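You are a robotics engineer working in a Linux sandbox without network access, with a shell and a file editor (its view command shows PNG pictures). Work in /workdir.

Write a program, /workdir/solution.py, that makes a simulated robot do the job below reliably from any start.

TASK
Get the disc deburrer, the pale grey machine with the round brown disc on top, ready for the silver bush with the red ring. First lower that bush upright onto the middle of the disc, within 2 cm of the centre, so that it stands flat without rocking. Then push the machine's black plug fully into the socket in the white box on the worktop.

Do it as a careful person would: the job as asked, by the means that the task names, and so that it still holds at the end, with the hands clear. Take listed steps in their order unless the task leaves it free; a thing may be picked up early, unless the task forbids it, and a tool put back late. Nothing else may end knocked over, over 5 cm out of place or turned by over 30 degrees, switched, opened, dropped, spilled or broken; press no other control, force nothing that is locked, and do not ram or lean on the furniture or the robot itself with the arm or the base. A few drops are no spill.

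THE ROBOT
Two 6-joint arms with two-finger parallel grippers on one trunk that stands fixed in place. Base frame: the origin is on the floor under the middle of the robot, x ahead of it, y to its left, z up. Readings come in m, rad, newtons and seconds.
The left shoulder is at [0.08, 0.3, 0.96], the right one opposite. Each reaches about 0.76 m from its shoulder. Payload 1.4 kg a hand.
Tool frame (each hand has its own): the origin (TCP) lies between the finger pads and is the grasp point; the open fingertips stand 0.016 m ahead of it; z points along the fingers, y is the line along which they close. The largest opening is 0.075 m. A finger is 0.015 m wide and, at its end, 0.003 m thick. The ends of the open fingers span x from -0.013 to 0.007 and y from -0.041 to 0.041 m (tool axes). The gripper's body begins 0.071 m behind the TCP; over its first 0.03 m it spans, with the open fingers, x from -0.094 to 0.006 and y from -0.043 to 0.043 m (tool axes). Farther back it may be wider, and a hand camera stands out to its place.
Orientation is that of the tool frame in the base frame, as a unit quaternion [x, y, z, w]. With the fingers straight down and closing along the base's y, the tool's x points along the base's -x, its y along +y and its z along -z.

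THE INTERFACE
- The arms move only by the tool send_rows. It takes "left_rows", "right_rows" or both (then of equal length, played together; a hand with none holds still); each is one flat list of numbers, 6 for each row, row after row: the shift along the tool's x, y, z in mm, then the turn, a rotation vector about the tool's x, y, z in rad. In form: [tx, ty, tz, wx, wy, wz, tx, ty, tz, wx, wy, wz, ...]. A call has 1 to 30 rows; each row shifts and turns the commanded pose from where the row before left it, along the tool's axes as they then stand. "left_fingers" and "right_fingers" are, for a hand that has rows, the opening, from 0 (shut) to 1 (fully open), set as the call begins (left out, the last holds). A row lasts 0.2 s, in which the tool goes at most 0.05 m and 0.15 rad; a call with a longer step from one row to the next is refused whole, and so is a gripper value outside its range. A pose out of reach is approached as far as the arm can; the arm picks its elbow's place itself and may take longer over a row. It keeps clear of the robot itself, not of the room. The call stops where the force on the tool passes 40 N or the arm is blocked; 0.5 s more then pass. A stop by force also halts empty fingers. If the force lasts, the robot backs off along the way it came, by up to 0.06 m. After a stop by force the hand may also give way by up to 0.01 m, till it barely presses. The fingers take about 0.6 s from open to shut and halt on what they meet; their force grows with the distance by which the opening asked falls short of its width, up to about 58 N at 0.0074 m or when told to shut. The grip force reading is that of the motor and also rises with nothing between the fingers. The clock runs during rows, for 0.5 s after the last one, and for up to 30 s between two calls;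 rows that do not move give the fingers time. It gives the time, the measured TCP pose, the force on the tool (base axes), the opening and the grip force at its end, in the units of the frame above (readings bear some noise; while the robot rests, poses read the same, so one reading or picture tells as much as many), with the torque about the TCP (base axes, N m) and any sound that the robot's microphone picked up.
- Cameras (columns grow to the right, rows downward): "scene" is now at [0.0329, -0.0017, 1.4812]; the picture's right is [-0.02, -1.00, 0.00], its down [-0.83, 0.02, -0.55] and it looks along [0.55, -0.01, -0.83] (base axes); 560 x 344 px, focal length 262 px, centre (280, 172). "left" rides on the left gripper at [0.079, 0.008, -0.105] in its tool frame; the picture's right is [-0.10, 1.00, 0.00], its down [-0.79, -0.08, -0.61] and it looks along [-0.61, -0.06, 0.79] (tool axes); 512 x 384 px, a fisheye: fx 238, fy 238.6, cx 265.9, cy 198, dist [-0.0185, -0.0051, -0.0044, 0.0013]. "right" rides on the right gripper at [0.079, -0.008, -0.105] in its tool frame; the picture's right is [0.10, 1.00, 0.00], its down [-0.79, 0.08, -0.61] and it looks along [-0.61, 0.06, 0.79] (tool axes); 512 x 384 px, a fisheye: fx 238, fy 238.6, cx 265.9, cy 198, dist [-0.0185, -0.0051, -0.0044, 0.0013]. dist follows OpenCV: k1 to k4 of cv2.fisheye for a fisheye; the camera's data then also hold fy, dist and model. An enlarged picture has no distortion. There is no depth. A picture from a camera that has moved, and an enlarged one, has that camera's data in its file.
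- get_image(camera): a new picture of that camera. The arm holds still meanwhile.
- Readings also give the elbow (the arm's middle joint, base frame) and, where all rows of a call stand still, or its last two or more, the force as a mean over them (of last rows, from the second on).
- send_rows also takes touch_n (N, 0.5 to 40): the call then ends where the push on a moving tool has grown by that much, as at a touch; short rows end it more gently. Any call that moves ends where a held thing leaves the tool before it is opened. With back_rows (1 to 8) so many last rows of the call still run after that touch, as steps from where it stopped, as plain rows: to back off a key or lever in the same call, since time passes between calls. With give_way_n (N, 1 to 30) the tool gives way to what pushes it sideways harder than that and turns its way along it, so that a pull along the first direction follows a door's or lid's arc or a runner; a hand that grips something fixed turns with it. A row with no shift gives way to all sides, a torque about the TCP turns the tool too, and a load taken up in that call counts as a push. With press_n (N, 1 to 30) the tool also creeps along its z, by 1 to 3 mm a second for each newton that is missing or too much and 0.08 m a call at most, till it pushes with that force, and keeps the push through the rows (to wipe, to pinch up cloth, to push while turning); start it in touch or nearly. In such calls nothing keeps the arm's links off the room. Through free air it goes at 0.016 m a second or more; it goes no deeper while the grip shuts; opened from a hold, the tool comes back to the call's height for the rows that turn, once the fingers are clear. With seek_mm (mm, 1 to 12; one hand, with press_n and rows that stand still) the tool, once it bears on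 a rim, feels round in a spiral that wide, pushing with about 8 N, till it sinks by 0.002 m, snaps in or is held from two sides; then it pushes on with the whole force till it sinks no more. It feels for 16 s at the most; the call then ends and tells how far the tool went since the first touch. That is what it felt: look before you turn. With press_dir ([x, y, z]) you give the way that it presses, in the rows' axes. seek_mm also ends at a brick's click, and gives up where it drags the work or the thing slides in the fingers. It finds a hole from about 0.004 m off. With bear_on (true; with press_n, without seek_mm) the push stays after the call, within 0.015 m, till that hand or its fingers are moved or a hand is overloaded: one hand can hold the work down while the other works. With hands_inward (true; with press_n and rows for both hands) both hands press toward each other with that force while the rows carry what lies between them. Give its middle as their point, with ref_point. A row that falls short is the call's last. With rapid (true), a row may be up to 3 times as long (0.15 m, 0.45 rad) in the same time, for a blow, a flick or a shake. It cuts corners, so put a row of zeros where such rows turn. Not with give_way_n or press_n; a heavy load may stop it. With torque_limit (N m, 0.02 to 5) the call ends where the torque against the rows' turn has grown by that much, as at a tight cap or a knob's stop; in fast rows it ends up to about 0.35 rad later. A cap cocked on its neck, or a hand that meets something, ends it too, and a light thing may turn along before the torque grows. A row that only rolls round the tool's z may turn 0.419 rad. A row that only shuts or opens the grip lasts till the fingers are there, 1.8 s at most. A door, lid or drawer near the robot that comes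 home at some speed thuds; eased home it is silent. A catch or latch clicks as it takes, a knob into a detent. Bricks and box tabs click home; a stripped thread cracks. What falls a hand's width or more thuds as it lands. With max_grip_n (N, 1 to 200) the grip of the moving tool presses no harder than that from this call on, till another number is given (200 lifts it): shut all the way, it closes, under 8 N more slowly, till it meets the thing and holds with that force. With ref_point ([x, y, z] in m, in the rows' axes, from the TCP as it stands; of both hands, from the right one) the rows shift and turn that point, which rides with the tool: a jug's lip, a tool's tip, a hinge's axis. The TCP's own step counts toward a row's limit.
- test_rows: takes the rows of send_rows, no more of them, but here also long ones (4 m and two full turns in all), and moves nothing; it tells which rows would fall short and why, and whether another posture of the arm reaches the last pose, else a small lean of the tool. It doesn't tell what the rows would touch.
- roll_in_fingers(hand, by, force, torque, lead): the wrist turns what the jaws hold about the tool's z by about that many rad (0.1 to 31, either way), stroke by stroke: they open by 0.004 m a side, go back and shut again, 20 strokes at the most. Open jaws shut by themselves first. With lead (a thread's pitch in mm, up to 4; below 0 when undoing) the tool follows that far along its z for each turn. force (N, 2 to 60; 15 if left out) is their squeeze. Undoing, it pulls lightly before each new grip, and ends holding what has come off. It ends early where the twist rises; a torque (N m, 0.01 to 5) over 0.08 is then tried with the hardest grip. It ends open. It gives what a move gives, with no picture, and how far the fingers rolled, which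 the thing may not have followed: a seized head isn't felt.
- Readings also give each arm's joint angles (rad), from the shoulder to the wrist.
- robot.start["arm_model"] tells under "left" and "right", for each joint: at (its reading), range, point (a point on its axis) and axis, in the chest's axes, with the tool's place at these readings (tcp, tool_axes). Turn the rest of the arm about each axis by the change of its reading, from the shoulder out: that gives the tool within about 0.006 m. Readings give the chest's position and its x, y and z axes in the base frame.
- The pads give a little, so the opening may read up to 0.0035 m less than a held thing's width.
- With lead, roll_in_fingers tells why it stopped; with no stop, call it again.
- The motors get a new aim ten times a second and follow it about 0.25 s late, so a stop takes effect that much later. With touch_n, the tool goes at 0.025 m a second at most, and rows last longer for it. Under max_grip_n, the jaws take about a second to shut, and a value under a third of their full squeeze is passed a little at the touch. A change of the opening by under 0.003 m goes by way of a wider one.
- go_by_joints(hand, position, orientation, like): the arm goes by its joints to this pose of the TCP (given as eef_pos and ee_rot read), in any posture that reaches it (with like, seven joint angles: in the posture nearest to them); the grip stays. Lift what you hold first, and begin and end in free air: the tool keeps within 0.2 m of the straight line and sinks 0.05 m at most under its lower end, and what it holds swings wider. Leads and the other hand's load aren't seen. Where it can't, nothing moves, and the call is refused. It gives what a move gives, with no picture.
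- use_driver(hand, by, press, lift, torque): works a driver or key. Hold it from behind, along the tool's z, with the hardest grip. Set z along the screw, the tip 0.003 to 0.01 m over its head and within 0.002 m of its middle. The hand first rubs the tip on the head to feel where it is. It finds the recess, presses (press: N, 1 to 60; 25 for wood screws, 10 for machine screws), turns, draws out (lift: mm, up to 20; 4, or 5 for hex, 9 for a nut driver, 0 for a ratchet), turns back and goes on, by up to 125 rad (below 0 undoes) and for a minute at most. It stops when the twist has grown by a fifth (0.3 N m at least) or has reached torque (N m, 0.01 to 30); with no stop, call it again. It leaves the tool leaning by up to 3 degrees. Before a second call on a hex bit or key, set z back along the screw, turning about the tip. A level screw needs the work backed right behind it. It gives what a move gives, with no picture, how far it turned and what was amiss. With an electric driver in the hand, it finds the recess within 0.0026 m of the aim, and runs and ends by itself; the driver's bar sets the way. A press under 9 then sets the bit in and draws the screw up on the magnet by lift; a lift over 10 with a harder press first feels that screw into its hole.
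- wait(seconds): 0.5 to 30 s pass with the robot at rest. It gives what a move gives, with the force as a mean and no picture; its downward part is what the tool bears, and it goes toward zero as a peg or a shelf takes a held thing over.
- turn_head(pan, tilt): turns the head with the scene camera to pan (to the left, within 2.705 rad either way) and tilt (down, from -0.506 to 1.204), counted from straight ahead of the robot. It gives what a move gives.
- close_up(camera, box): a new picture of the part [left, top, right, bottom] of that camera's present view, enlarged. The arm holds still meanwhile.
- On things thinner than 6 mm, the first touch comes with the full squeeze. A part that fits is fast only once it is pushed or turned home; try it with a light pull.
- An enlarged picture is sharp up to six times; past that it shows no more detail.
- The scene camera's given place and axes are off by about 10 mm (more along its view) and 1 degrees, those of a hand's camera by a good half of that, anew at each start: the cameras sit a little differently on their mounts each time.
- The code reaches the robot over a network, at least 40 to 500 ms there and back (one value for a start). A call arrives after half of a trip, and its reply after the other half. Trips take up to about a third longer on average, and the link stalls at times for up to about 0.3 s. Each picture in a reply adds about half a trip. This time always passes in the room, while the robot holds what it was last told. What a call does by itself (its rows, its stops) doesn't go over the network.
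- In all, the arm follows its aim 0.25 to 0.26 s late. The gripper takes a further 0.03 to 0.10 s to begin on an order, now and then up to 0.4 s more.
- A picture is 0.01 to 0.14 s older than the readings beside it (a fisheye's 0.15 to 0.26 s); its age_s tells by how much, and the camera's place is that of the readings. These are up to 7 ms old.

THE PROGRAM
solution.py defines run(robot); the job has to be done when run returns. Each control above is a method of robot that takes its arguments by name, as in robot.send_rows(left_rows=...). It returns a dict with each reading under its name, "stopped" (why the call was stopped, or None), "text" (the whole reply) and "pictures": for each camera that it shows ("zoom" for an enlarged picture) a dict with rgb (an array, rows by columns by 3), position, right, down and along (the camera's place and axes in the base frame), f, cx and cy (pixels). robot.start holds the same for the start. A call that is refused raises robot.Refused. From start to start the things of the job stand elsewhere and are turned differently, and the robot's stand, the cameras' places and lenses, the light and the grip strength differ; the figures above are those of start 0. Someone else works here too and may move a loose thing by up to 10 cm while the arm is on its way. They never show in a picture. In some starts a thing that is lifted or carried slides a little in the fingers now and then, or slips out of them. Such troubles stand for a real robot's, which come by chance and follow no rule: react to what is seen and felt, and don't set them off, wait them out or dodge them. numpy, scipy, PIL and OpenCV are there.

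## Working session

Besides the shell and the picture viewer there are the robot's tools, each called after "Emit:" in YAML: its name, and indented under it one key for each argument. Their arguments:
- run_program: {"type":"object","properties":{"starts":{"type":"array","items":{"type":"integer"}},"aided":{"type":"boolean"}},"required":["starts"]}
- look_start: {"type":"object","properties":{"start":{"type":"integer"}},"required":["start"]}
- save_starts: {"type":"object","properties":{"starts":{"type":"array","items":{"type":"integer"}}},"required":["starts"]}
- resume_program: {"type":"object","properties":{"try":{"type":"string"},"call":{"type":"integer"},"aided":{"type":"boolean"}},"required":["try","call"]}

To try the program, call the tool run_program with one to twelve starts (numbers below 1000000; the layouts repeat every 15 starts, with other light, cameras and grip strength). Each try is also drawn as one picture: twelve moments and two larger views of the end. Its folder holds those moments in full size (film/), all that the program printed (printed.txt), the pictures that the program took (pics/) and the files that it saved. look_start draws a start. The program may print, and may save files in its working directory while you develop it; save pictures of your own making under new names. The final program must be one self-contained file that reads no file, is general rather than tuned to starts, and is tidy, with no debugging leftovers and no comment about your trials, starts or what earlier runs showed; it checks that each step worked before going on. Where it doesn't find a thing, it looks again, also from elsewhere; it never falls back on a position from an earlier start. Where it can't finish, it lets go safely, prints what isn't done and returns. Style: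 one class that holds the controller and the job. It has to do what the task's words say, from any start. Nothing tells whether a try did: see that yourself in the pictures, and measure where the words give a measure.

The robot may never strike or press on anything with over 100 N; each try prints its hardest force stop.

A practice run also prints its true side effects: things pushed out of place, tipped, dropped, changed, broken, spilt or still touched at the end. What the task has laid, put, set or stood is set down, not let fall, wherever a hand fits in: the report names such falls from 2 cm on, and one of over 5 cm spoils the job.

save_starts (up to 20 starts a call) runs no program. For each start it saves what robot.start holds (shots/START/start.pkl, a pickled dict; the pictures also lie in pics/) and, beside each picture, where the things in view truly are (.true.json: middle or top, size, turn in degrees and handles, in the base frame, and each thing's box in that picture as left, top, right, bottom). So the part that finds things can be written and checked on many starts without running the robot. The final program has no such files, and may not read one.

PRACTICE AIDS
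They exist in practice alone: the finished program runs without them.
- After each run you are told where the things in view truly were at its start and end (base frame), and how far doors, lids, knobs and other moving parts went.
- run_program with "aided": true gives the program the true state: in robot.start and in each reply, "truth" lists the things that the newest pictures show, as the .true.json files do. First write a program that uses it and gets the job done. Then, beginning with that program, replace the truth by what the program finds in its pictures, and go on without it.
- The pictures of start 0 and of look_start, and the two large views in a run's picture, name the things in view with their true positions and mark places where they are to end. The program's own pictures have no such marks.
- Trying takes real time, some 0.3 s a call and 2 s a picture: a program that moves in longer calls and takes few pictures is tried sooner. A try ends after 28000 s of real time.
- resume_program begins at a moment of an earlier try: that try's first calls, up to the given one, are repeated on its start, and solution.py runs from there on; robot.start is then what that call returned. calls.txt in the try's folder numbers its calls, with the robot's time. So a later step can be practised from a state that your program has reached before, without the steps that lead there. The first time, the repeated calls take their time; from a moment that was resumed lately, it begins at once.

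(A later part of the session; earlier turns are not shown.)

```bash
cd /workdir/dev; cat p3.py p4.py
```

```text
# ---------------------------------------------------------------- the arm and the hand

JOINTS = [0, 1, 3, 4, 5, 6]                         # the readings that are real joints
STIFFNESS = np.array([80, 80, 80, 10, 10, 10.0])    # N m / rad
ELBOW_STEP = 0.05                                   # a row's change of 1 / elbow angle; faster, the arm trails its readings
GIVE = 0.0004                                       # m / N: how far the arm bends without the readings showing it
FULL = 0.075                                        # the widest opening

# Kinds of grip on the plug: the hand's turn from the cord's heading, its roll, and what speaks against that kind.
# They lie on the flanks, on the ends beside the sleeve, over the upright edges, and over the long edges.
GRIPS = [(swivel + back, roll, drawback) for back in (0, 180) for swivel, roll, drawback in (
    (0, 0, 0), (90, 0, 0), (35, 0, 1.5), (-35, 0, 1.5), (41, 0, 1.1), (-41, 0, 1.1), (48, 0, 0.9), (-48, 0, 0.9),
    (53, 0, 1.2), (-53, 0, 1.2), (0, 32, 1.5), (0, -32, 1.5))]


def hand_pose(place, azimuth, lean, roll=0):
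    """Fingers leaning forward from straight down, toward the azimuth; without roll they close level (degrees)."""
    return pose(place, about(Z, azimuth) @ about(X, roll) @ about(-Y, lean) @ np.diag([-1.0, 1, -1]))


def azimuth_of(hand):
    return (heading(hand[..., :3, 1]) + 90) % 360 - 180


def raised(hand, way):
    """A hand's pose moved upward in the plane of its pads."""
    return moved(hand, way * unit(Z - hand[:3, 1] * hand[2, 1]))


def tilt(P):
    return np.degrees(np.arccos(np.clip(P[..., 2, 2], -1, 1)))


def levelled(P):
    """P set upright by the least turn."""
    axis = np.cross(P[..., :3, 2], Z)
    return moved(P, 0, unit(axis) * np.radians(tilt(P))[..., None])


def forward(arm, q):
    """The tool's pose and Jacobian at joint angles q."""
    P, points, lines = np.eye(4), [], []
    for k in range(6):
        points.append(apply(P, arm["point"][k]) + 0 * q[..., :3])
        lines.append(axes(P) @ arm["axis"][k] + 0 * q[..., :3])
        R = turn((q[..., k, None] - arm["at"][k]) * arm["axis"][k])
        P = P @ pose(arm["point"][k] - R @ arm["point"][k], R)
    P, points, lines = P @ arm["tool"], np.stack(points, -2), np.stack(lines, -2)
    return P, np.concatenate([np.cross(lines, at(P)[..., None, :] - points), lines], -1).swapaxes(-1, -2)


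def solve(arm, goals, margin):
    """Joint angles, a margin short of their limits, that bring the tool to these poses' places, turned most like them."""
    low, high = arm["range"].T + [[0, 0, 0.42, 0, 0, 0], [0] * 6] + np.outer([margin, -margin], [1, 1, 1, 1, 1, 0.3])
    q = arm["at"] + 0 * at(goals)[..., :1]
    for lever in np.geomspace(0.3, 0.015, 18):
        (P, J), over = forward(arm, q), np.clip(q, low, high) - q
        weight = np.r_[1, 1, 1, lever, lever, 2.5 * lever]
        miss, J = twist(P, goals) * weight, J * weight[:, None]
        stiffness = J.swapaxes(-1, -2) @ J + np.eye(6) * ((over != 0) + 0.01 * lever ** 2)[..., None]
        step = np.linalg.solve(stiffness, J.swapaxes(-1, -2) @ miss[..., None] + over[..., None])[..., 0]
        q = q + step / np.maximum(1, np.abs(step).max(-1, keepdims=True) / 0.4)
    return q


def feasible(arm, goals, margin, point=np.zeros(3)):
    """These poses, turned about a point of the tool as far as the arm needs to reach them."""
    arm, goals = dict(arm, tool=arm["tool"] @ pose(point)), goals @ pose(point)
    nearest = forward(arm, solve(arm, goals, margin))[0]
    miss = at(goals) - at(nearest)
    return moved(nearest, miss * (norm(miss, axis=-1, keepdims=True) < 0.003)) @ pose(-point)


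def stages(start, end, shift, angle, eased=False, least=0):
    """Poses on the straight way to the end, in steps of at most this shift and angle."""
    way = twist(start, end)
    count = int(max(norm(way[:3]) / shift, norm(way[3:]) / angle, least) * (1.5 if eased else 1)) + 1
    share = np.linspace(0, 1, count + 1)[1:, None]
    share = share ** 2 * (3 - 2 * share) if eased else share
    return list(moved(start, share * way[:3], share * way[3:]))


def hand_points(width):
    """Points on the fingers, the gripper's body and its camera, in the tool frame."""
    z, share, outer, side = grid(np.linspace(0.016, -0.06, 9), (0, 0.33, 0.67, 1), (0, 1), (1, -1)).T
    back = np.interp(z, (-0.045, -0.035, 0.016), (-0.093, -0.053, -0.005))
    fingers = np.stack([0.007 + share * (back - 0.007), side * outer * (0.008 - 0.31 * z), z], 1)
    body = grid((-0.094, -0.044, 0.006), (-0.045, 0, 0.045), (-0.071, -0.1, -0.15))
    eye = grid((0.069, 0.095), (-0.021, 0, 0.021), (-0.099, -0.125))
    points = np.vstack([fingers, body, eye, grid((0.025, 0.047), (-0.012, 0.012), [-0.112])])
    return points + np.multiply.outer(width, np.outer(np.r_[side, np.zeros(len(points) - len(side))], Y / 2))


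def hand_solids(P, width):
    """What a hand at this pose hides from a camera: two wedges and the gripper's body."""
    z, share, outer = grid((0.016, -0.05), (0, 1), (0, 1)).T
    finger = np.stack([0.007 - share * (0.012 + 1.08 * (0.016 - z)), width / 2 + outer * (0.008 - 0.31 * z), z], 1)
    wedges = [ConvexHull(apply(P, finger * [1, side, 1])).equations for side in (1, -1)]
    body = cuboid(P @ pose([-0.044, 0, -0.14]), (0.05, 0.055, 0.095))
    return [np.unique(planes.round(7), axis=0) for planes in wedges] + [body]


def on_pad(points):
    """How far points, given in the tool frame, lie inside the outline of the pads."""
    x, z = 0.007 - points[..., 0], 0.016 - points[..., 2]
    return np.minimum(np.minimum(x, z), (0.012 + 0.9 * z - x) / np.hypot(1, 0.9))


def closing(kind):
    """The line along which a kind of grip closes, in the plug's frame."""
    return hand_pose(0 * Z, kind[0] - 90, 0, kind[1])[:3, 1]


def snag_cost(hands, kind, draped):
    """How near a finger comes to the sleeve or the cord at these poses of the hand, in the plug's frame. The cord may fold
    back on the side that the hand cannot see, or over the top (draped: to which side)."""
    sleeve = (STUB + np.outer((0, 0.006, 0.012), Y)[:, None] + 0.0053 * about(Y, np.arange(0, 360, 45)) @ X).reshape(-1, 3)
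    cord = grid((-0.005, 0.014), (-0.025, -0.05), (-0.004, 0.006)) * [np.sin(np.radians(kind[0])), 1, 1]
    if draped:
        arc = grid((-0.004, 0.01), (-0.036, -0.022), (0.01, 0.02))
        strand = np.linspace([0.02, -0.008, 0.011], [0.046, 0.002, -0.011], 4)[:, None] + grid([0], (-0.004, 0.006), (-0.005, 0.005))
        cord = np.vstack([arc, *strand]) * [draped, 1, 1]
    spared = np.vstack([sleeve, cord])
    spared = spared[np.abs(spared @ closing(kind)) > np.abs(closing(kind)) @ PLUG - 0.001]
    return 3 * np.exp(on_pad(apply(inv(hands), spared)).max(-1, initial=-1) / 0.002)


def pad_cost(hands, kind, draped):
    """What speaks against these poses of the hand, in the plug's frame, for a kind of grip: too little of the plug
    between the pads, fingers that reach far down, or a snag."""
    body, across = PLUG * grid(*[np.linspace(-1, 1, 7)] * 3), closing(kind)
    cost = kind[2] + 2 * (draped != 0 and kind[0] % 180 == 90)      # a finger on the end would get into the cord's loop
    cost = cost + snag_cost(hands, kind, draped) + (apply(hands, np.array([0.007, 0, 0.016]))[..., 2] / 0.018 + 0.2) ** 2
    for side in (1, -1):
        inside = on_pad(apply(inv(hands), body[side * body @ across > np.abs(across) @ PLUG - 0.0005]))
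        share = (1 / (1 + np.exp((0.002 - inside) / 0.001))).mean(-1)
        cost = cost + 3 * np.exp(-inside.max(-1) / 0.002) + 0.01 / (share + 0.02) ** 2
    return cost


def plug_grips(draped):
    """The hand's best poses in the plug's frame for each kind of grip and each lean, the kinds' numbers and the costs."""
    lean, depth, ahead = np.meshgrid(np.arange(-60, 101, 5), np.arange(-0.01, 0.015, 0.004), np.arange(-0.03, 0.021, 0.002), indexing="ij")
    grips = []
    for k, (swivel, roll, drawback) in enumerate(GRIPS):
        level = about(Z, swivel - 90) @ about(X, roll)
        hands = hand_pose((ahead[..., None] * X - depth[..., None] * Z) @ level.T, swivel - 90, lean, roll) @ pose([-0.007, 0, -0.016])
        cost = pad_cost(hands, GRIPS[k], draped) + 1e-3 * ahead
        best = (cost == cost.min(-1, keepdims=True)) & (cost < np.minimum(5, cost.min((1, 2), keepdims=True) + 0.6))
        grips.append((hands[best], np.full(best.sum(), k), cost[best]))
    return [np.concatenate(part) for part in zip(*grips)]


def breadth(held):
    """The opening that just takes in a plug at this pose in the tool frame."""
    return 2 * (np.abs(held[..., 1, :3]) @ PLUG + np.abs(held[..., 1, 3]))


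def clearance(poses, width, boxes):
    """The least signed distance between these boxes and the hand, at each pose."""
    shape = np.broadcast_shapes(poses.shape[:-2], np.shape(width))
    poses, width = np.broadcast_to(poses, shape + (4, 4)).reshape(-1, 4, 4), np.broadcast_to(width, shape).ravel()

    def gaps(part):
        columns, least = apply(poses[part], hand_points(width[part])).reshape(-1, 3).T.astype(np.float32, order="C"), np.inf
        for P, half in boxes:
            d = np.abs(np.float32(axes(P).T) @ (columns - np.float32(at(P))[:, None])) - np.float32(half)[:, None]
            least = np.minimum(least, np.sqrt((np.maximum(d, 0) ** 2).sum(0)) + np.minimum(d.max(0), 0))
        return least.reshape(len(part), -1).min(1)

    return in_parts(gaps, np.arange(len(poses)), 500).reshape(shape)


def arm_model(start, hand):
    model, chest = start["arm_model"][hand], pose(start["chest position"], np.transpose(start["chest axes"]))
    part = {key: np.array(model[key], float)[JOINTS] for key in ("at", "range", "point", "axis")}
    tool = pose(model["tcp"], Rotation.from_matrix(np.transpose(model["tool_axes"])).as_matrix())
    return dict(part, point=apply(chest, part["point"]), axis=unit(part["axis"] @ axes(chest).T), tool=chest @ tool)


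class Job:
    """Moves both arms and does the job. Places are given in the frame that the head's camera sees."""

    def __init__(self, robot):
        self.robot, self.now = robot, dict(robot.start)
        self.wide = robot.start["pictures"]["scene"]
        hands = ("left", "right")
        self.arm = {hand: arm_model(robot.start, hand) for hand in hands}
        self.aim = {hand: self.read(hand) for hand in hands}        # the commanded pose
        self.home = dict(self.aim)
        self.fisheye = {hand: robot.start["pictures"][hand] for hand in hands}
        self.mount = {hand: inv(self.read(hand)) @ camera(self.fisheye[hand])["pose"] for hand in hands}
        self.lens_shift = {hand: np.zeros(3) for hand in hands}     # where its camera truly sits on the hand
        self.fault = {hand: np.zeros(9) for hand in hands}          # errors of six joints and of the frame's origin
        self.doubt = {hand: np.diag(np.r_[np.radians([1, 1, 1.5, 3.5, 3, 2.5]), [0.015] * 3] ** 2) for hand in hands}
        self.force = dict.fromkeys(hands, 0.0)                      # upward, N
        self.boxes, self.white, self.unrest, self.tried, self.done = {}, {}, 0, [], set()
        self.plug, self.draped, self.snapped, self.detour = np.eye(4), 0, False, 2.5

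    # ------------------------------------------------------------ moving

    def read(self, hand):
        return pose(self.now[hand + "_eef_pos"], Rotation.from_quat(self.now[hand + "_ee_rot"]).as_matrix())

    def joints(self, hand):
        return np.array(self.now[hand + "_joint angles"])[JOINTS]

    def width(self, hand):
        return self.now[hand + "_gripper_width"]

    def effect(self, hand, q):
        """How the nine errors shift and turn the tool."""
        return np.hstack([forward(self.arm[hand], q)[1], np.eye(6, 3)])

    def where(self, hand):
        """The tool's pose, corrected by what its camera has seen."""
        off = self.effect(hand, self.joints(hand)) @ self.fault[hand]
        return moved(self.read(hand), off[:3], off[3:])

    def send(self, hand, aims, opening=None, **options):
        """Play one row to each of these commanded poses. Tells whether all were played."""
        if opening is not None:
            options[hand + "_fingers"] = float(np.clip(opening / FULL, 0, 1))
        for first in range(0, len(aims), 30):
            part, before = np.array(aims[first:first + 30]), self.joints(hand)
            steps = twist(np.eye(4), inv(np.concatenate([[self.aim[hand]], part[:-1]])) @ part)
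            reply = self.robot.send_rows(**{hand + "_rows": (steps * spread(1000, np.degrees(1))).ravel().tolist()}, **options)
            self.now.update(reply)
            self.snapped |= "snap" in str(reply.get("heard"))
            self.unrest = min(2, 0.6 + 4 * abs(1 / self.joints(hand)[2] - 1 / before[2]))
            self.doubt[hand] += np.diag(np.r_[0.03 * (self.joints(hand) - before), 0, 0, 0] ** 2)
            if reply["stopped"]:
                self.aim[hand], self.force[hand] = self.read(hand), 0.0
                return False
            self.aim[hand] = part[-1]
        return True

    def glide(self, hand, aims, speed=0.15, **options):
        """Take the command through these poses on straight lines, easing in and out, and rest."""
        path, rows = [self.aim[hand]], [self.aim[hand]]
        for aim in aims:
            path += stages(path[-1], aim, 0.2 * speed, min(0.13, 1.2 * speed), True)
        swings = np.abs(np.diff(1 / solve(self.arm[hand], np.array(path), 0.03)[:, 2])) / ELBOW_STEP
        for aim, swing in zip(feasible(self.arm[hand], np.array(path[1:]), 0.03), swings):
            rows += stages(rows[-1], aim, 0.048, 0.145, least=swing)
        return self.send(hand, rows[1:] + rows[-1:] * int(min(6, 1 + swings.sum() / 3)), **options)

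    def aim_for(self, hand, goal):
        """The command under which the tool truly stands at the goal and exerts the force that is set."""
        q = solve(self.arm[hand], goal, 0)
        off = self.effect(hand, q) @ self.fault[hand]
        return self.loaded(hand, moved(goal, -off[:3], -off[3:]), q, self.force[hand] * Z)

    def loaded(self, hand, aim, q, force):
        """A command with the lead that the soft joints, at angles q, need for this force."""
        P, J = forward(self.arm[hand], q)
        lead = twist(P, forward(self.arm[hand], q + J[:3].T @ force / STIFFNESS)[0])
        return moved(aim, lead[:3], lead[3:])

    def exert(self, hand, force, **options):
        """Make the tool bear a weight where it is, or with a negative force, press down."""
        change, self.force[hand] = force - self.force[hand], force
        return self.glide(hand, [self.loaded(hand, self.aim[hand], self.joints(hand), change * Z)], **options)

    def set_down(self, hand):
        """Let the soft joints give their load over to what is just beneath, then stop pressing."""
        for _ in range(12):
            self.exert(hand, self.force[hand] - 0.8, speed=0.03)
            if self.aim[hand][2, 3] < self.read(hand)[2, 3] - 0.005:
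                break
        self.force[hand] = 0.0
        self.glide(hand, [self.read(hand)], 0.05)

    def ease(self, hand):
        """Go from pressing hard to pressing lightly, without lifting what was pressed."""
        here, self.force[hand] = moved(self.where(hand), -GIVE * (self.force[hand] + 4) * Z), -4.0
        self.go(hand, here, speed=0.06)

    def go(self, hand, *goals, **options):
        """Go to these poses. Near full stretch the joints' friction reads as a great force: such a stop is not final."""
        for goal in goals:
            for tries in range(4):
                if self.glide(hand, [self.aim_for(hand, goal)], **options):
                    break
                if tries == 3 or self.joints(hand)[2] > 0.7:
                    return False
        return True

    def settle(self, hand, goal, within=0.0015, tries=6, point=np.zeros(3), lead=0.028):
        """Lead the command beyond the goal, by so much at most, till the soft joints have brought a point of the tool there.
        A tool that presses down keeps its height. Gives the distance that is left."""
        for done in range(tries + 1):
            miss = twist(self.where(hand) @ pose(point), goal @ pose(point))
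            left = norm(miss[:3])
            miss[:3] *= (1.5, 1.5, 0) if self.force[hand] < 0 else (1, 1, 0.75 if miss[2] < 0 else 1)
            aim = moved(self.aim[hand] @ pose(point), miss[:3], miss[3:]) @ pose(-point)
            arrived = norm(miss[:3] / within) < 1 and norm(miss[3:]) < 0.02
            if arrived or done == tries or norm(at(aim) - at(self.aim_for(hand, goal))) > lead:
                return left
            self.glide(hand, [aim], 0.05)

    def fingers(self, hand, opening, **options):
        self.send(hand, [self.aim[hand]] * 4, opening, **options)
        return self.width(hand)

    def reachable(self, hand, goals, point=np.zeros(3), margin=0.1):
        """These poses, turned about a point of the tool as far as the arm needs."""
        arm, shift = dict(self.arm[hand], at=self.arm[hand]["at"] - self.fault[hand][:6]), self.fault[hand][6:]
        return moved(feasible(arm, moved(goals, -shift), margin, point), shift)

    def crowding(self, poses, opening):
        """How near the hand comes to the things at these poses; 1 is a touch."""
        gap = clearance(poses, opening, self.boxes.values())
        return np.exp(-gap / 0.005) + (np.minimum(gap, 0) / 0.0025) ** 2

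    def repetition(self, poses):
        """How like these grips are to those tried before."""
        return sum(0.7 * np.exp(-((twist(before, poses) / spread(0.02, 15)) ** 2).sum(-1)) for before in self.tried)

    def strain(self, hand, poses, opening, rise=0.03):
        """How near these poses, and those a little higher, come to the arm's limits and to the things; 1 is too near."""
        both = np.stack([poses, moved(poses, rise * Z)])
        short = norm(twist(both, self.reachable(hand, both, margin=0.3)), axis=-1).max(0)
        return (short / 0.1) ** 2 + 1.5 * self.crowding(poses, opening)

    # ------------------------------------------------------------ looking

    def surface(self, centre, span, step):
        """Points on whatever is uppermost, within span of a centre."""
        offsets = np.arange(-span, span + step / 2, step)
        points = grid(centre[0] + offsets, centre[1] + offsets, [self.table])
        for P, half in (box for name, box in self.boxes.items() if name != "bin"):
            over = (np.abs(apply(inv(P), points)[:, :2]) < half[:2]).all(1)
            points[over, 2] = np.maximum(points[over, 2], P[2, 3] + half[2])
        return points

    def screens(self, *names):
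        return [cuboid(*self.boxes[name]) for name in names if name in self.boxes]

    def close_up(self, name, low, high, size):
        low, high = np.clip(low, 0, size - 20), np.clip(high, 20, size)
        box = [int(v) for v in np.r_[low, np.maximum(high, low + 20)]]
        return camera(self.robot.close_up(camera=name, box=box)["pictures"]["zoom"])

    def head_view(self, point, span):
        """An enlarged picture from the head, span metres wide round a point."""
        cam = camera(self.wide)
        half = span / 2 * scale(cam, point) * cam["size"] / cam["size"][0]
        return self.close_up("scene", project(cam, point) - half, project(cam, point) + half, cam["size"])

    def face(self, pan, down):
        self.now.update(self.robot.turn_head(pan=float(pan), tilt=float(down)))
        self.wide = self.robot.get_image(camera="scene")["pictures"]["scene"]

    def hand_view(self, hand, points, margin=0.012):
        """An enlarged picture from a hand, once it has come to rest, that takes in these points."""
        if self.unrest:
            self.now.update(self.robot.wait(seconds=float(self.unrest)))
            self.unrest = 0
        lens, shift = self.fisheye[hand], pose(self.lens_shift[hand])
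        seen = apply(inv(self.where(hand) @ shift @ self.mount[hand]), np.atleast_2d(points))
        angles = np.arccos(unit(seen)[:, 2:]) * unit(seen[:, :2])
        uv, pad = [lens["cx"], lens["cy"]] + lens["f"] * angles, lens["f"] * margin / norm(seen, axis=1, keepdims=True)
        low, high = (uv - pad).min(0), (uv + pad).max(0)
        size = np.array(lens["rgb"].shape[1::-1])
        half = np.clip((high - low).max() / 2, 45, 160)
        middle = np.clip((low + high) / 2, half, size - half)
        cam = self.close_up(hand, middle - half, middle + half, size)
        cam["pose"] = self.where(hand) @ shift @ inv(self.read(hand)) @ cam["pose"]
        cam["screens"] = hand_solids(self.where(hand), self.width(hand))[:2]
        return cam

    def calibrate(self, hand, side):
        """Find where the camera sits on the hand, from the open fingertips against the light room."""
        self.glide(hand, [hand_pose(at(self.home[hand]) + [-0.025, 0, 0.095], 0, 15)])
        for lean, azimuth in ((70, 0), (75, 20), (75, -20), (65, 35)):
            self.go(hand, hand_pose([0.46, side * 0.28, self.table + 0.23], side * azimuth, lean), opening=FULL)
            tips = apply(self.where(hand), grid([0.007], np.array([-1, 1]) * (self.width(hand) / 2 + 0.0015), [0.016]))
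            cam = self.hand_view(hand, tips, 0.025)
            spots = [find_fingertip(cam, tip, axes(self.where(hand)) @ [0.4, 0, 1]) for tip in tips]
            if all(spot is not None for spot in spots):
                across = np.array([np.eye(3) - np.outer(d, d) for d in ray(cam, np.array(spots))])
                eye = np.linalg.solve(across.sum(0), (across @ tips[..., None]).sum(0)[:, 0])
                if norm(across @ (tips - eye)[..., None], axis=1).max() < 0.0015 and norm(eye - at(cam["pose"])) < 0.03:
                    self.lens_shift[hand] = (eye - at(cam["pose"])) @ axes(self.where(hand))
                    return
        raise RuntimeError(f"the {hand} camera does not show the fingertips")

    def lever(self, hand, point):
        """How the nine errors shift and turn a point that rides with the tool."""
        H = self.effect(hand, self.joints(hand))
        H[:3] += np.cross(H[3:].T, point - at(self.where(hand))).T
        return H

    def bearings(self, hand, cam, finder, known, least):
        """Correct the hand's pose by a fixed thing whose pose is known; the greater the correction, the clearer it must show.
        Gives that thing's pose in the picture, or None."""
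        self.doubt[hand] += np.diag(np.r_[np.radians([0.1, 0.1, 0.1, 0.4, 0.3, 0.3]), [0.0015] * 3] ** 2)
        doubt, H = self.doubt[hand], self.lever(hand, at(known))
        sigma = np.sqrt(np.diag(H @ doubt @ H.T)) + spread(0.004, 1)
        found = finder(cam, known, sigma, min(0.08, 2.5 * sigma[:3].max() + 0.01))
        if found["shown"] < 0.25:
            return None
        noise = inv(found["info"] + np.diag(spread(0.1, 30) ** -2.0)) + np.diag(spread(0.0002, 0.3) ** 2)
        weight, miss = inv(H @ doubt @ H.T + noise), twist(found["pose"], known)
        if found["score"] < min(0.65, least + 0.015 * miss @ weight @ miss):
            return None
        self.fault[hand] += doubt @ H.T @ weight @ miss
        self.doubt[hand] = doubt - doubt @ H.T @ weight @ H @ doubt
        return found["pose"]

    def survey(self):
        """Find the machine, the socket and the bin from the head."""
        for pan, down in ((None, None), (0, 0.8), (0.6, 0.8), (-0.6, 0.8), (0, 0.45), (1.2, 0.8), (-1.2, 0.8)):
            if pan is not None:
                self.face(pan, down)
            for disc in find_discs(camera(self.wide)):
                way = disc - 0.05 * Z - self.wide["position"]
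                self.face(np.radians(heading(way)), np.arctan2(-way[2], norm(way[:2])))
                if self.survey_round(disc):
                    return
        raise RuntimeError("the deburrer and its socket are not to be seen")

    def survey_round(self, disc):
        whole = self.head_view(disc - 0.05 * Z, 0.8)
        socket = find_socket(whole, pose(disc - 0.057 * Z), spread((0.3, 0.3, 0.03), (1.5, 1.5, 30)), 0.3)
        if socket["score"] < 0.3:
            return False
        cam = self.head_view(at(socket["pose"]), 0.25)
        socket = find_socket(cam, socket["pose"], spread(0.02, (1.5, 1.5, 5)), 0.03)
        if socket["score"] < 0.55:
            return False
        self.socket, self.white["scene"] = levelled(socket["pose"]), plate_colour(cam, socket["pose"])
        self.table, R = self.socket[2, 3] - 0.039, axes(self.socket)
        cam = self.head_view(disc - 0.03 * Z, 0.4)
        disc = on_level(cam, project(cam, disc), self.table + 0.096)
        machine = find_machine(cam, pose(disc, R), spread((0.02, 0.02, 0.002), (1, 1, 3)), 0.03)
        if machine["score"] < 0.5:
            return False
        self.machine = levelled(machine["pose"])
        self.edge = find_edge(whole, self.socket @ pose(-0.039 * Z))
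        self.boxes = dict(table=(self.socket @ pose([0.3, self.edge + 0.4, -0.089]), (0.4, 0.4, 0.05)),
                          beyond=(self.socket @ pose([0.3, self.edge - 0.36, -0.089]), (0.4, 0.3, 0.05)),
                          socket=(self.socket @ pose(-0.0195 * Z), (0.042, 0.042, 0.0195)),
                          case=(self.machine @ pose(-0.0535 * Z), (0.08, 0.085, 0.0425)),
                          disc=(self.machine @ pose(-0.005 * Z), (0.06, 0.06, 0.005)))
        self.boxes.update(zip(["bin"], find_bin(whole, self.table, R)))
        return True

    def park(self, hand):
        """Take a hand back over the things, to beside its place at the start."""
        here = self.where(hand)
        side = np.sign(self.home[hand][1, 3])
        clear = hand_pose([0.42, side * 0.3, self.table + 0.22], 0, 50)
        self.go(hand, moved(here, max(0, self.table + 0.2 - here[2, 3]) * Z - 0.04 * unit(here[:3, 2] * [1, 1, 0])), clear)
```

```bash
cd /workdir/dev; cat p5.py
```

```text
    # ------------------------------------------------------------ the bush (left hand)

    def machine_bearings(self):
        corners = apply(self.machine, grid((-0.08, 0.08), (-0.085, 0.085), (-0.06, 0)))
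        return self.bearings("left", self.hand_view("left", corners, 0.02), find_machine, self.machine, 0.56) is not None

    def bush_from_head(self):
        """The bush as the head sees it, on or round the machine, or None."""
        for side in (0.1, 0.25, -0.1):
            centre = at(self.machine) + [-0.03, side, -0.06]
            cam = self.head_view(centre, 0.45)
            cam["screens"] = self.screens("case", "bin")
            for lying, step in ((False, 0.002), (True, 0.003)):
                poses = bush_poses(cam, self.surface(centre, 0.2, step), lying)
                found = find_bush(cam, poses, spread((0.01, 0.01, 0.003), (2, 2, 5)))
                if found["score"] > 0.58:
                    return found["pose"]

    def locate_bush(self):
        """Search for the bush with the hand aside, where it takes its bearings from the machine."""
        for place, azimuth in (([-0.18, 0.22, 0.12], -25), ([-0.2, 0.38, 0.14], -35), ([-0.22, 0.1, 0.16], 0)):
            self.go("left", self.reachable("left", hand_pose(at(self.machine) + place, azimuth, 45)))
            self.tag = 'first'  # dev
            self.machine_bearings()
            bush = self.bush_from_head()
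            if bush is not None:
                return bush
        raise RuntimeError("the bush is not to be seen")

    def centred(self, bush):
        return bush is not None and norm(at(bush) - at(self.machine)) < 0.0165 and tilt(bush) < 8

    def bush_at_hand(self, expected, span, degrees):
        """The bush as the left camera sees it, near an expected pose, or None."""
        cam = self.hand_view("left", apply(expected, np.outer((0, BUSH_HEIGHT), Z)), 0.025 + span)
        offsets, turns = np.linspace(-span, span, 13), np.radians(np.linspace(-degrees, degrees, 7))
        middle = pose(BUSH_HEIGHT / 2 * Z)
        poses = moved(expected @ middle, grid(offsets, offsets, offsets)[:, None], np.outer(turns, self.where("left")[:3, 1]))
        found = find_bush(cam, poses.reshape(-1, 4, 4) @ inv(middle), spread(0.006, 3))
        self.say('bush %.2f %.2f' % (found['score'], found['shown']))  # dev
        return found["pose"] if found["score"] > 0.45 else None

    def plan_bush(self, bush):
        """The hand's pose on the bush, as low as there is room for, from which it also reaches the disc."""
        height, azimuth, lean = np.meshgrid((0.025, 0.031, 0.049), np.arange(-80, 51, 5), np.arange(25, 71, 5), indexing="ij")
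        grips, ends = [hand_pose(at(P) + height[..., None] * Z, azimuth, lean) @ pose(-0.003 * Z) for P in (bush, self.machine)]
        cost = self.strain("left", grips, 0.054, self.machine[2, 3] + 0.025 - bush[2, 3]) + self.strain("left", ends, 0.054).min(1, keepdims=True)
        cost += (azimuth / 250) ** 2 + ((lean - 45) / 45) ** 2 + (height - 0.025) / 0.02 + self.repetition(grips)
        self.say('plan bush', np.round(cost.min(), 2), [v.flat[cost.argmin()] for v in (height, azimuth, lean)], loud=True)  # dev
        return grips.reshape(-1, 4, 4)[cost.argmin()]

    def plan_righting(self, bush):
        """The hand's pose on the neck of the lying bush, with the pads clear of the barrel so that it can swing, and its cost."""
        along = unit(bush[:3, 2] * [1, 1, 0])
        back, askew, lean, roll = grid((0, 180), np.arange(-20, 21, 10), np.arange(0, 66, 5), np.arange(-25, 26, 5)).T
        neck, azimuth = apply(bush, RING * Z), heading(along) + back + askew
        below = about(Z, azimuth) @ about(X, roll) @ (-0.008 * Z)
        grips = hand_pose(neck + below, azimuth, lean, roll) @ pose([-0.007, 0, -0.016])
        pad = grid(np.linspace(-0.045, 0.007, 53), [0], np.linspace(-0.024, 0.016, 41))
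        pad = apply(inv(bush) @ grips, pad[on_pad(pad) > -0.0005])
        lowest = np.where(norm(pad[..., :2], axis=-1) < 0.012, pad[..., 2], np.inf).min(1)
        grips = moved(grips, np.outer(0.04 - lowest, along))
        cost = self.strain("left", grips, 0.038, 0.06) + (askew / 15) ** 2 + (roll / 20) ** 2 + ((lean - 20 - back / 6) / 45) ** 2
        cost += self.repetition(grips)
        self.say('plan righting', np.round(cost.min(), 2), [v[cost.argmin()] for v in (azimuth, askew, lean, roll)], loud=True)  # dev
        return grips[cost.argmin()], cost.min()

    def plan_turning(self, bush):
        """The hand's pose on the barrel of the lying bush, askew as far as need be, its cost and its opening."""
        back, askew, lean, roll = grid((0, 180), np.arange(-42, 43, 6), np.arange(10, 66, 5), np.arange(-20, 21, 10)).T
        azimuth, opening = heading(bush[:3, 2]) + back + askew, 0.048 + 0.0003 * np.abs(askew)
        grips = hand_pose(apply(bush, 0.018 * Z) - 0.006 * Z, azimuth, lean, roll) @ pose([0, 0, -0.012])
        cost = self.strain("left", grips, opening, 0.06) + (askew / 35) ** 2 + (roll / 20) ** 2 + ((lean - 35) / 45) ** 2
        best = np.argmin(cost + self.repetition(grips))
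        self.say('plan turning', np.round(cost[best], 2), [v[best] for v in (azimuth, askew, lean, roll)], loud=True)  # dev
        return grips[best], cost[best], opening[best]

    def reach_bush(self, bush, grip, opening):
        """Bring the open fingers round the bush, looking at it on the way down. Tells whether they got there."""
        self.go("left", self.reachable("left", moved(grip, max(0.07, self.table + 0.16 - grip[2, 3]) * Z)), opening=opening)
        for rise, span in ((0.07, 0.014), (0.03, 0.008)):
            hover = self.reachable("left", raised(grip, rise))
            self.go("left", hover, speed=0.08)
            if self.settle("left", hover, (0.002, 0.002, 0.004), 4) > 0.01:
                break
            self.tag = 'rise %g' % rise  # dev
            seen = self.bush_at_hand(bush, span, 3)
            if seen is None:
                break
            shift = apply(seen, BUSH_HEIGHT / 2 * Z) - apply(bush, BUSH_HEIGHT / 2 * Z)
            self.say('bush shift', _mm(shift), 'tilt %.1f' % tilt(seen), self.true(BUSH))  # dev
            bush, grip = moved(bush, shift), moved(grip, shift)
            self.settle("left", moved(hover, shift), (0.002, 0.002, 0.008), 3)
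        else:
            self.settle("left", self.reachable("left", raised(grip, 0.012)), (0.002, 0.002, 0.005), 3)
            if self.settle("left", self.reachable("left", grip), 0.002) < 0.008:
                self.bush_held = inv(self.where("left")) @ bush
                return True
        self.tried.append(grip)
        return False

    def holds_bush(self):
        return 2 * NECK - 0.006 < self.width("left") < 2 * BARREL + 0.003

    def swing_bush(self, grip, angle):
        """From this grip on the lying bush, take its neck so many degrees over the edge of its foot.
        As far as there is room, the hand turns along and levels its fingers."""
        bush, shares = grip @ self.bush_held, np.linspace(0, angle / 90, 4)
        neck, edge = apply(bush, 0.05 * Z), at(bush) - BARREL * Z
        pivot, across = apply(inv(grip), neck), unit(np.cross(neck - edge, Z))
        helping = np.cross(grip[:3, 1], across) * np.sign(grip[:3, 1] @ across) + 0.3 * across
        swing = pose(edge, about(across, angle)) @ pose(-edge)
        goals = moved(grip @ pose(pivot), apply(swing, neck) - neck, np.outer(shares, helping)) @ pose(-pivot)
        cost = self.strain("left", goals, 2 * NECK) + (norm(helping) * (1 - shares) / 0.4) ** 2
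        goal, self.force["left"] = self.reachable("left", goals[cost.argmin()], pivot), 1.0 * (angle > 0)
        self.go("left", goal, speed=0.04)
        self.settle("left", goal, 0.003, 3, pivot)
        self.say('arc', angle, self.width('left'), self.true(BUSH), loud=True)  # dev
        return swing @ bush

    def turn_bush(self, bush, grip, opening):
        """Lay the lying bush lengthwise beside the machine, where the hand has room to right it."""
        if self.reach_bush(bush, grip, opening) and self.fingers("left", 0) > 0.02:
            self.say('turning', self.width('left'), self.true(BUSH), loud=True)  # dev
            here = self.where("left")
            place = apply(self.machine, np.array([-0.03, 0.143, here[2, 3] - self.machine[2, 3]]))
            goals = moved(here, place - at(here), np.outer(np.radians(np.arange(-60, 61, 5)), Z))
            goal = goals[np.argmin(self.strain("left", goals, opening) + (azimuth_of(goals) / 15) ** 2)]
            corner, goal = self.reachable("left", np.array([moved(here, (place - at(here)) * Y), goal]))
            self.go("left", corner, goal, speed=0.05)
            self.settle("left", goal, 0.005, 3)
            self.say('turned', self.width('left'), self.true(BUSH), loud=True)  # dev

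    def right_bush(self, bush):
        """Stand the lying bush up, with a squeeze that lifts its neck and yet lets it swing."""
        (grip, cost), (other, other_cost, opening) = self.plan_righting(bush), self.plan_turning(bush)
        if cost > other_cost + 1.5:
            return self.turn_bush(bush, other, opening)
        if not self.reach_bush(bush, grip, 0.04):
            return
        grip, opening = self.where("left"), 2 * NECK - 0.0009
        for _ in range(4):
            self.fingers("left", opening)
            self.tag = 'swung'  # dev
            seen = self.bush_at_hand(self.swing_bush(grip, 25), 0.012, 25)
            if seen is None or tilt(seen) < 81:
                for angle in (45, 62, 76, 88):
                    self.swing_bush(grip, angle)
                return
            opening += 0.00025 * np.sign(seen[2, 3] - self.table - BARREL - 0.008)
            self.swing_bush(grip, 0)
            self.fingers("left", 0.032)

    def set_bush(self):
        """Grip the bush, carry it over the machine and lower it onto the middle of the disc. Tells whether it got there."""
        self.fingers("left", 0)
        self.say('bush width %.1f' % (1000 * self.width('left')), self.true(BUSH), loud=True)  # dev
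        here = self.where("left")
        bush, self.force["left"] = here @ self.bush_held, BUSH_WEIGHT
        if not self.holds_bush() or not self.go("left", moved(here, (self.machine[2, 3] + 0.025 - bush[2, 3]) * Z), speed=0.1):
            return False
        turns = np.arange(-100, 101, 5)
        for _ in range(2):
            self.tag = 'held'  # dev
            bush = self.bush_at_hand(self.where("left") @ self.bush_held, 0.012, 20)
            if bush is None or not self.holds_bush():
                return False
            self.say('in hand', _mm(twist(self.where('left') @ self.bush_held, bush)), self.width('left'), self.true(BUSH), loud=True)  # dev
            self.bush_held = inv(self.where("left")) @ bush
            ends = pose(at(self.machine), about(Z, turns) @ axes(levelled(bush))) @ inv(self.bush_held)
            end = ends[np.argmin(self.strain("left", ends, FULL) + (turns / 300) ** 2)]
            over = moved(end, max(0.025, self.machine[2, 3] + 0.05 - (end @ self.mount["left"])[2, 3]) * Z)
            if len(turns) > 1:
                if not self.go("left", over, speed=0.1):
                    return False
                self.settle("left", over, 0.004, 2)
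                if not self.machine_bearings():
                    self.go("left", moved(over, [-0.015, 0, 0.015]), speed=0.06)
                    self.machine_bearings()
                turns = np.zeros(1)
        self.go("left", moved(end, 0.018 * Z), speed=0.05)
        for rise in (0.012, 0.005):
            self.settle("left", moved(end, rise * Z), (0.002, 0.002, 0.003), 4, lead=0.045)
        self.say('low', self.true(BUSH), loud=True)  # dev
        if not self.holds_bush():
            return False
        self.set_down("left")
        self.say('down', _mm(twist(end, self.where('left'))), self.true(BUSH), loud=True)  # dev
        self.fingers("left", FULL)
        return True

    def let_go(self, hand, opening, rise):
        """Open the fingers and lift them clear."""
        self.fingers(hand, opening)
        self.force[hand], here = 0.0, self.where(hand)
        self.go(hand, self.reachable(hand, moved(here, rise * Z - 0.015 * unit(here[:3, 2] * [1, 1, 0]))), speed=0.08)

    def stand_bush(self):
        self.boxes.pop("bush", None)
        for _ in range(14):
            bush = self.locate_bush()
            self.say('bush from head', _mm(at(bush) - at(self.machine)), self.true(BUSH), loud=True)  # dev
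            if self.centred(bush):
                self.boxes["bush"] = (bush @ pose(BUSH_HEIGHT / 2 * Z), np.array([BARREL, BARREL, BUSH_HEIGHT / 2]) + 0.015)
                return
            if tilt(bush) > 45:
                self.right_bush(bush)
            elif self.reach_bush(bush, self.plan_bush(bush), 0.05) and self.set_bush():
                self.go("left", raised(self.where("left"), 0.015) @ pose(-0.06 * Z), speed=0.08)
                continue
            self.say('failed', self.width('left'), self.true(BUSH), loud=True)  # dev
            self.let_go("left", max(0.05, self.width("left") + 0.012), max(0.02, self.table + 0.18 - self.where("left")[2, 3]))
        raise RuntimeError("the bush does not stand on the middle of the disc")
```

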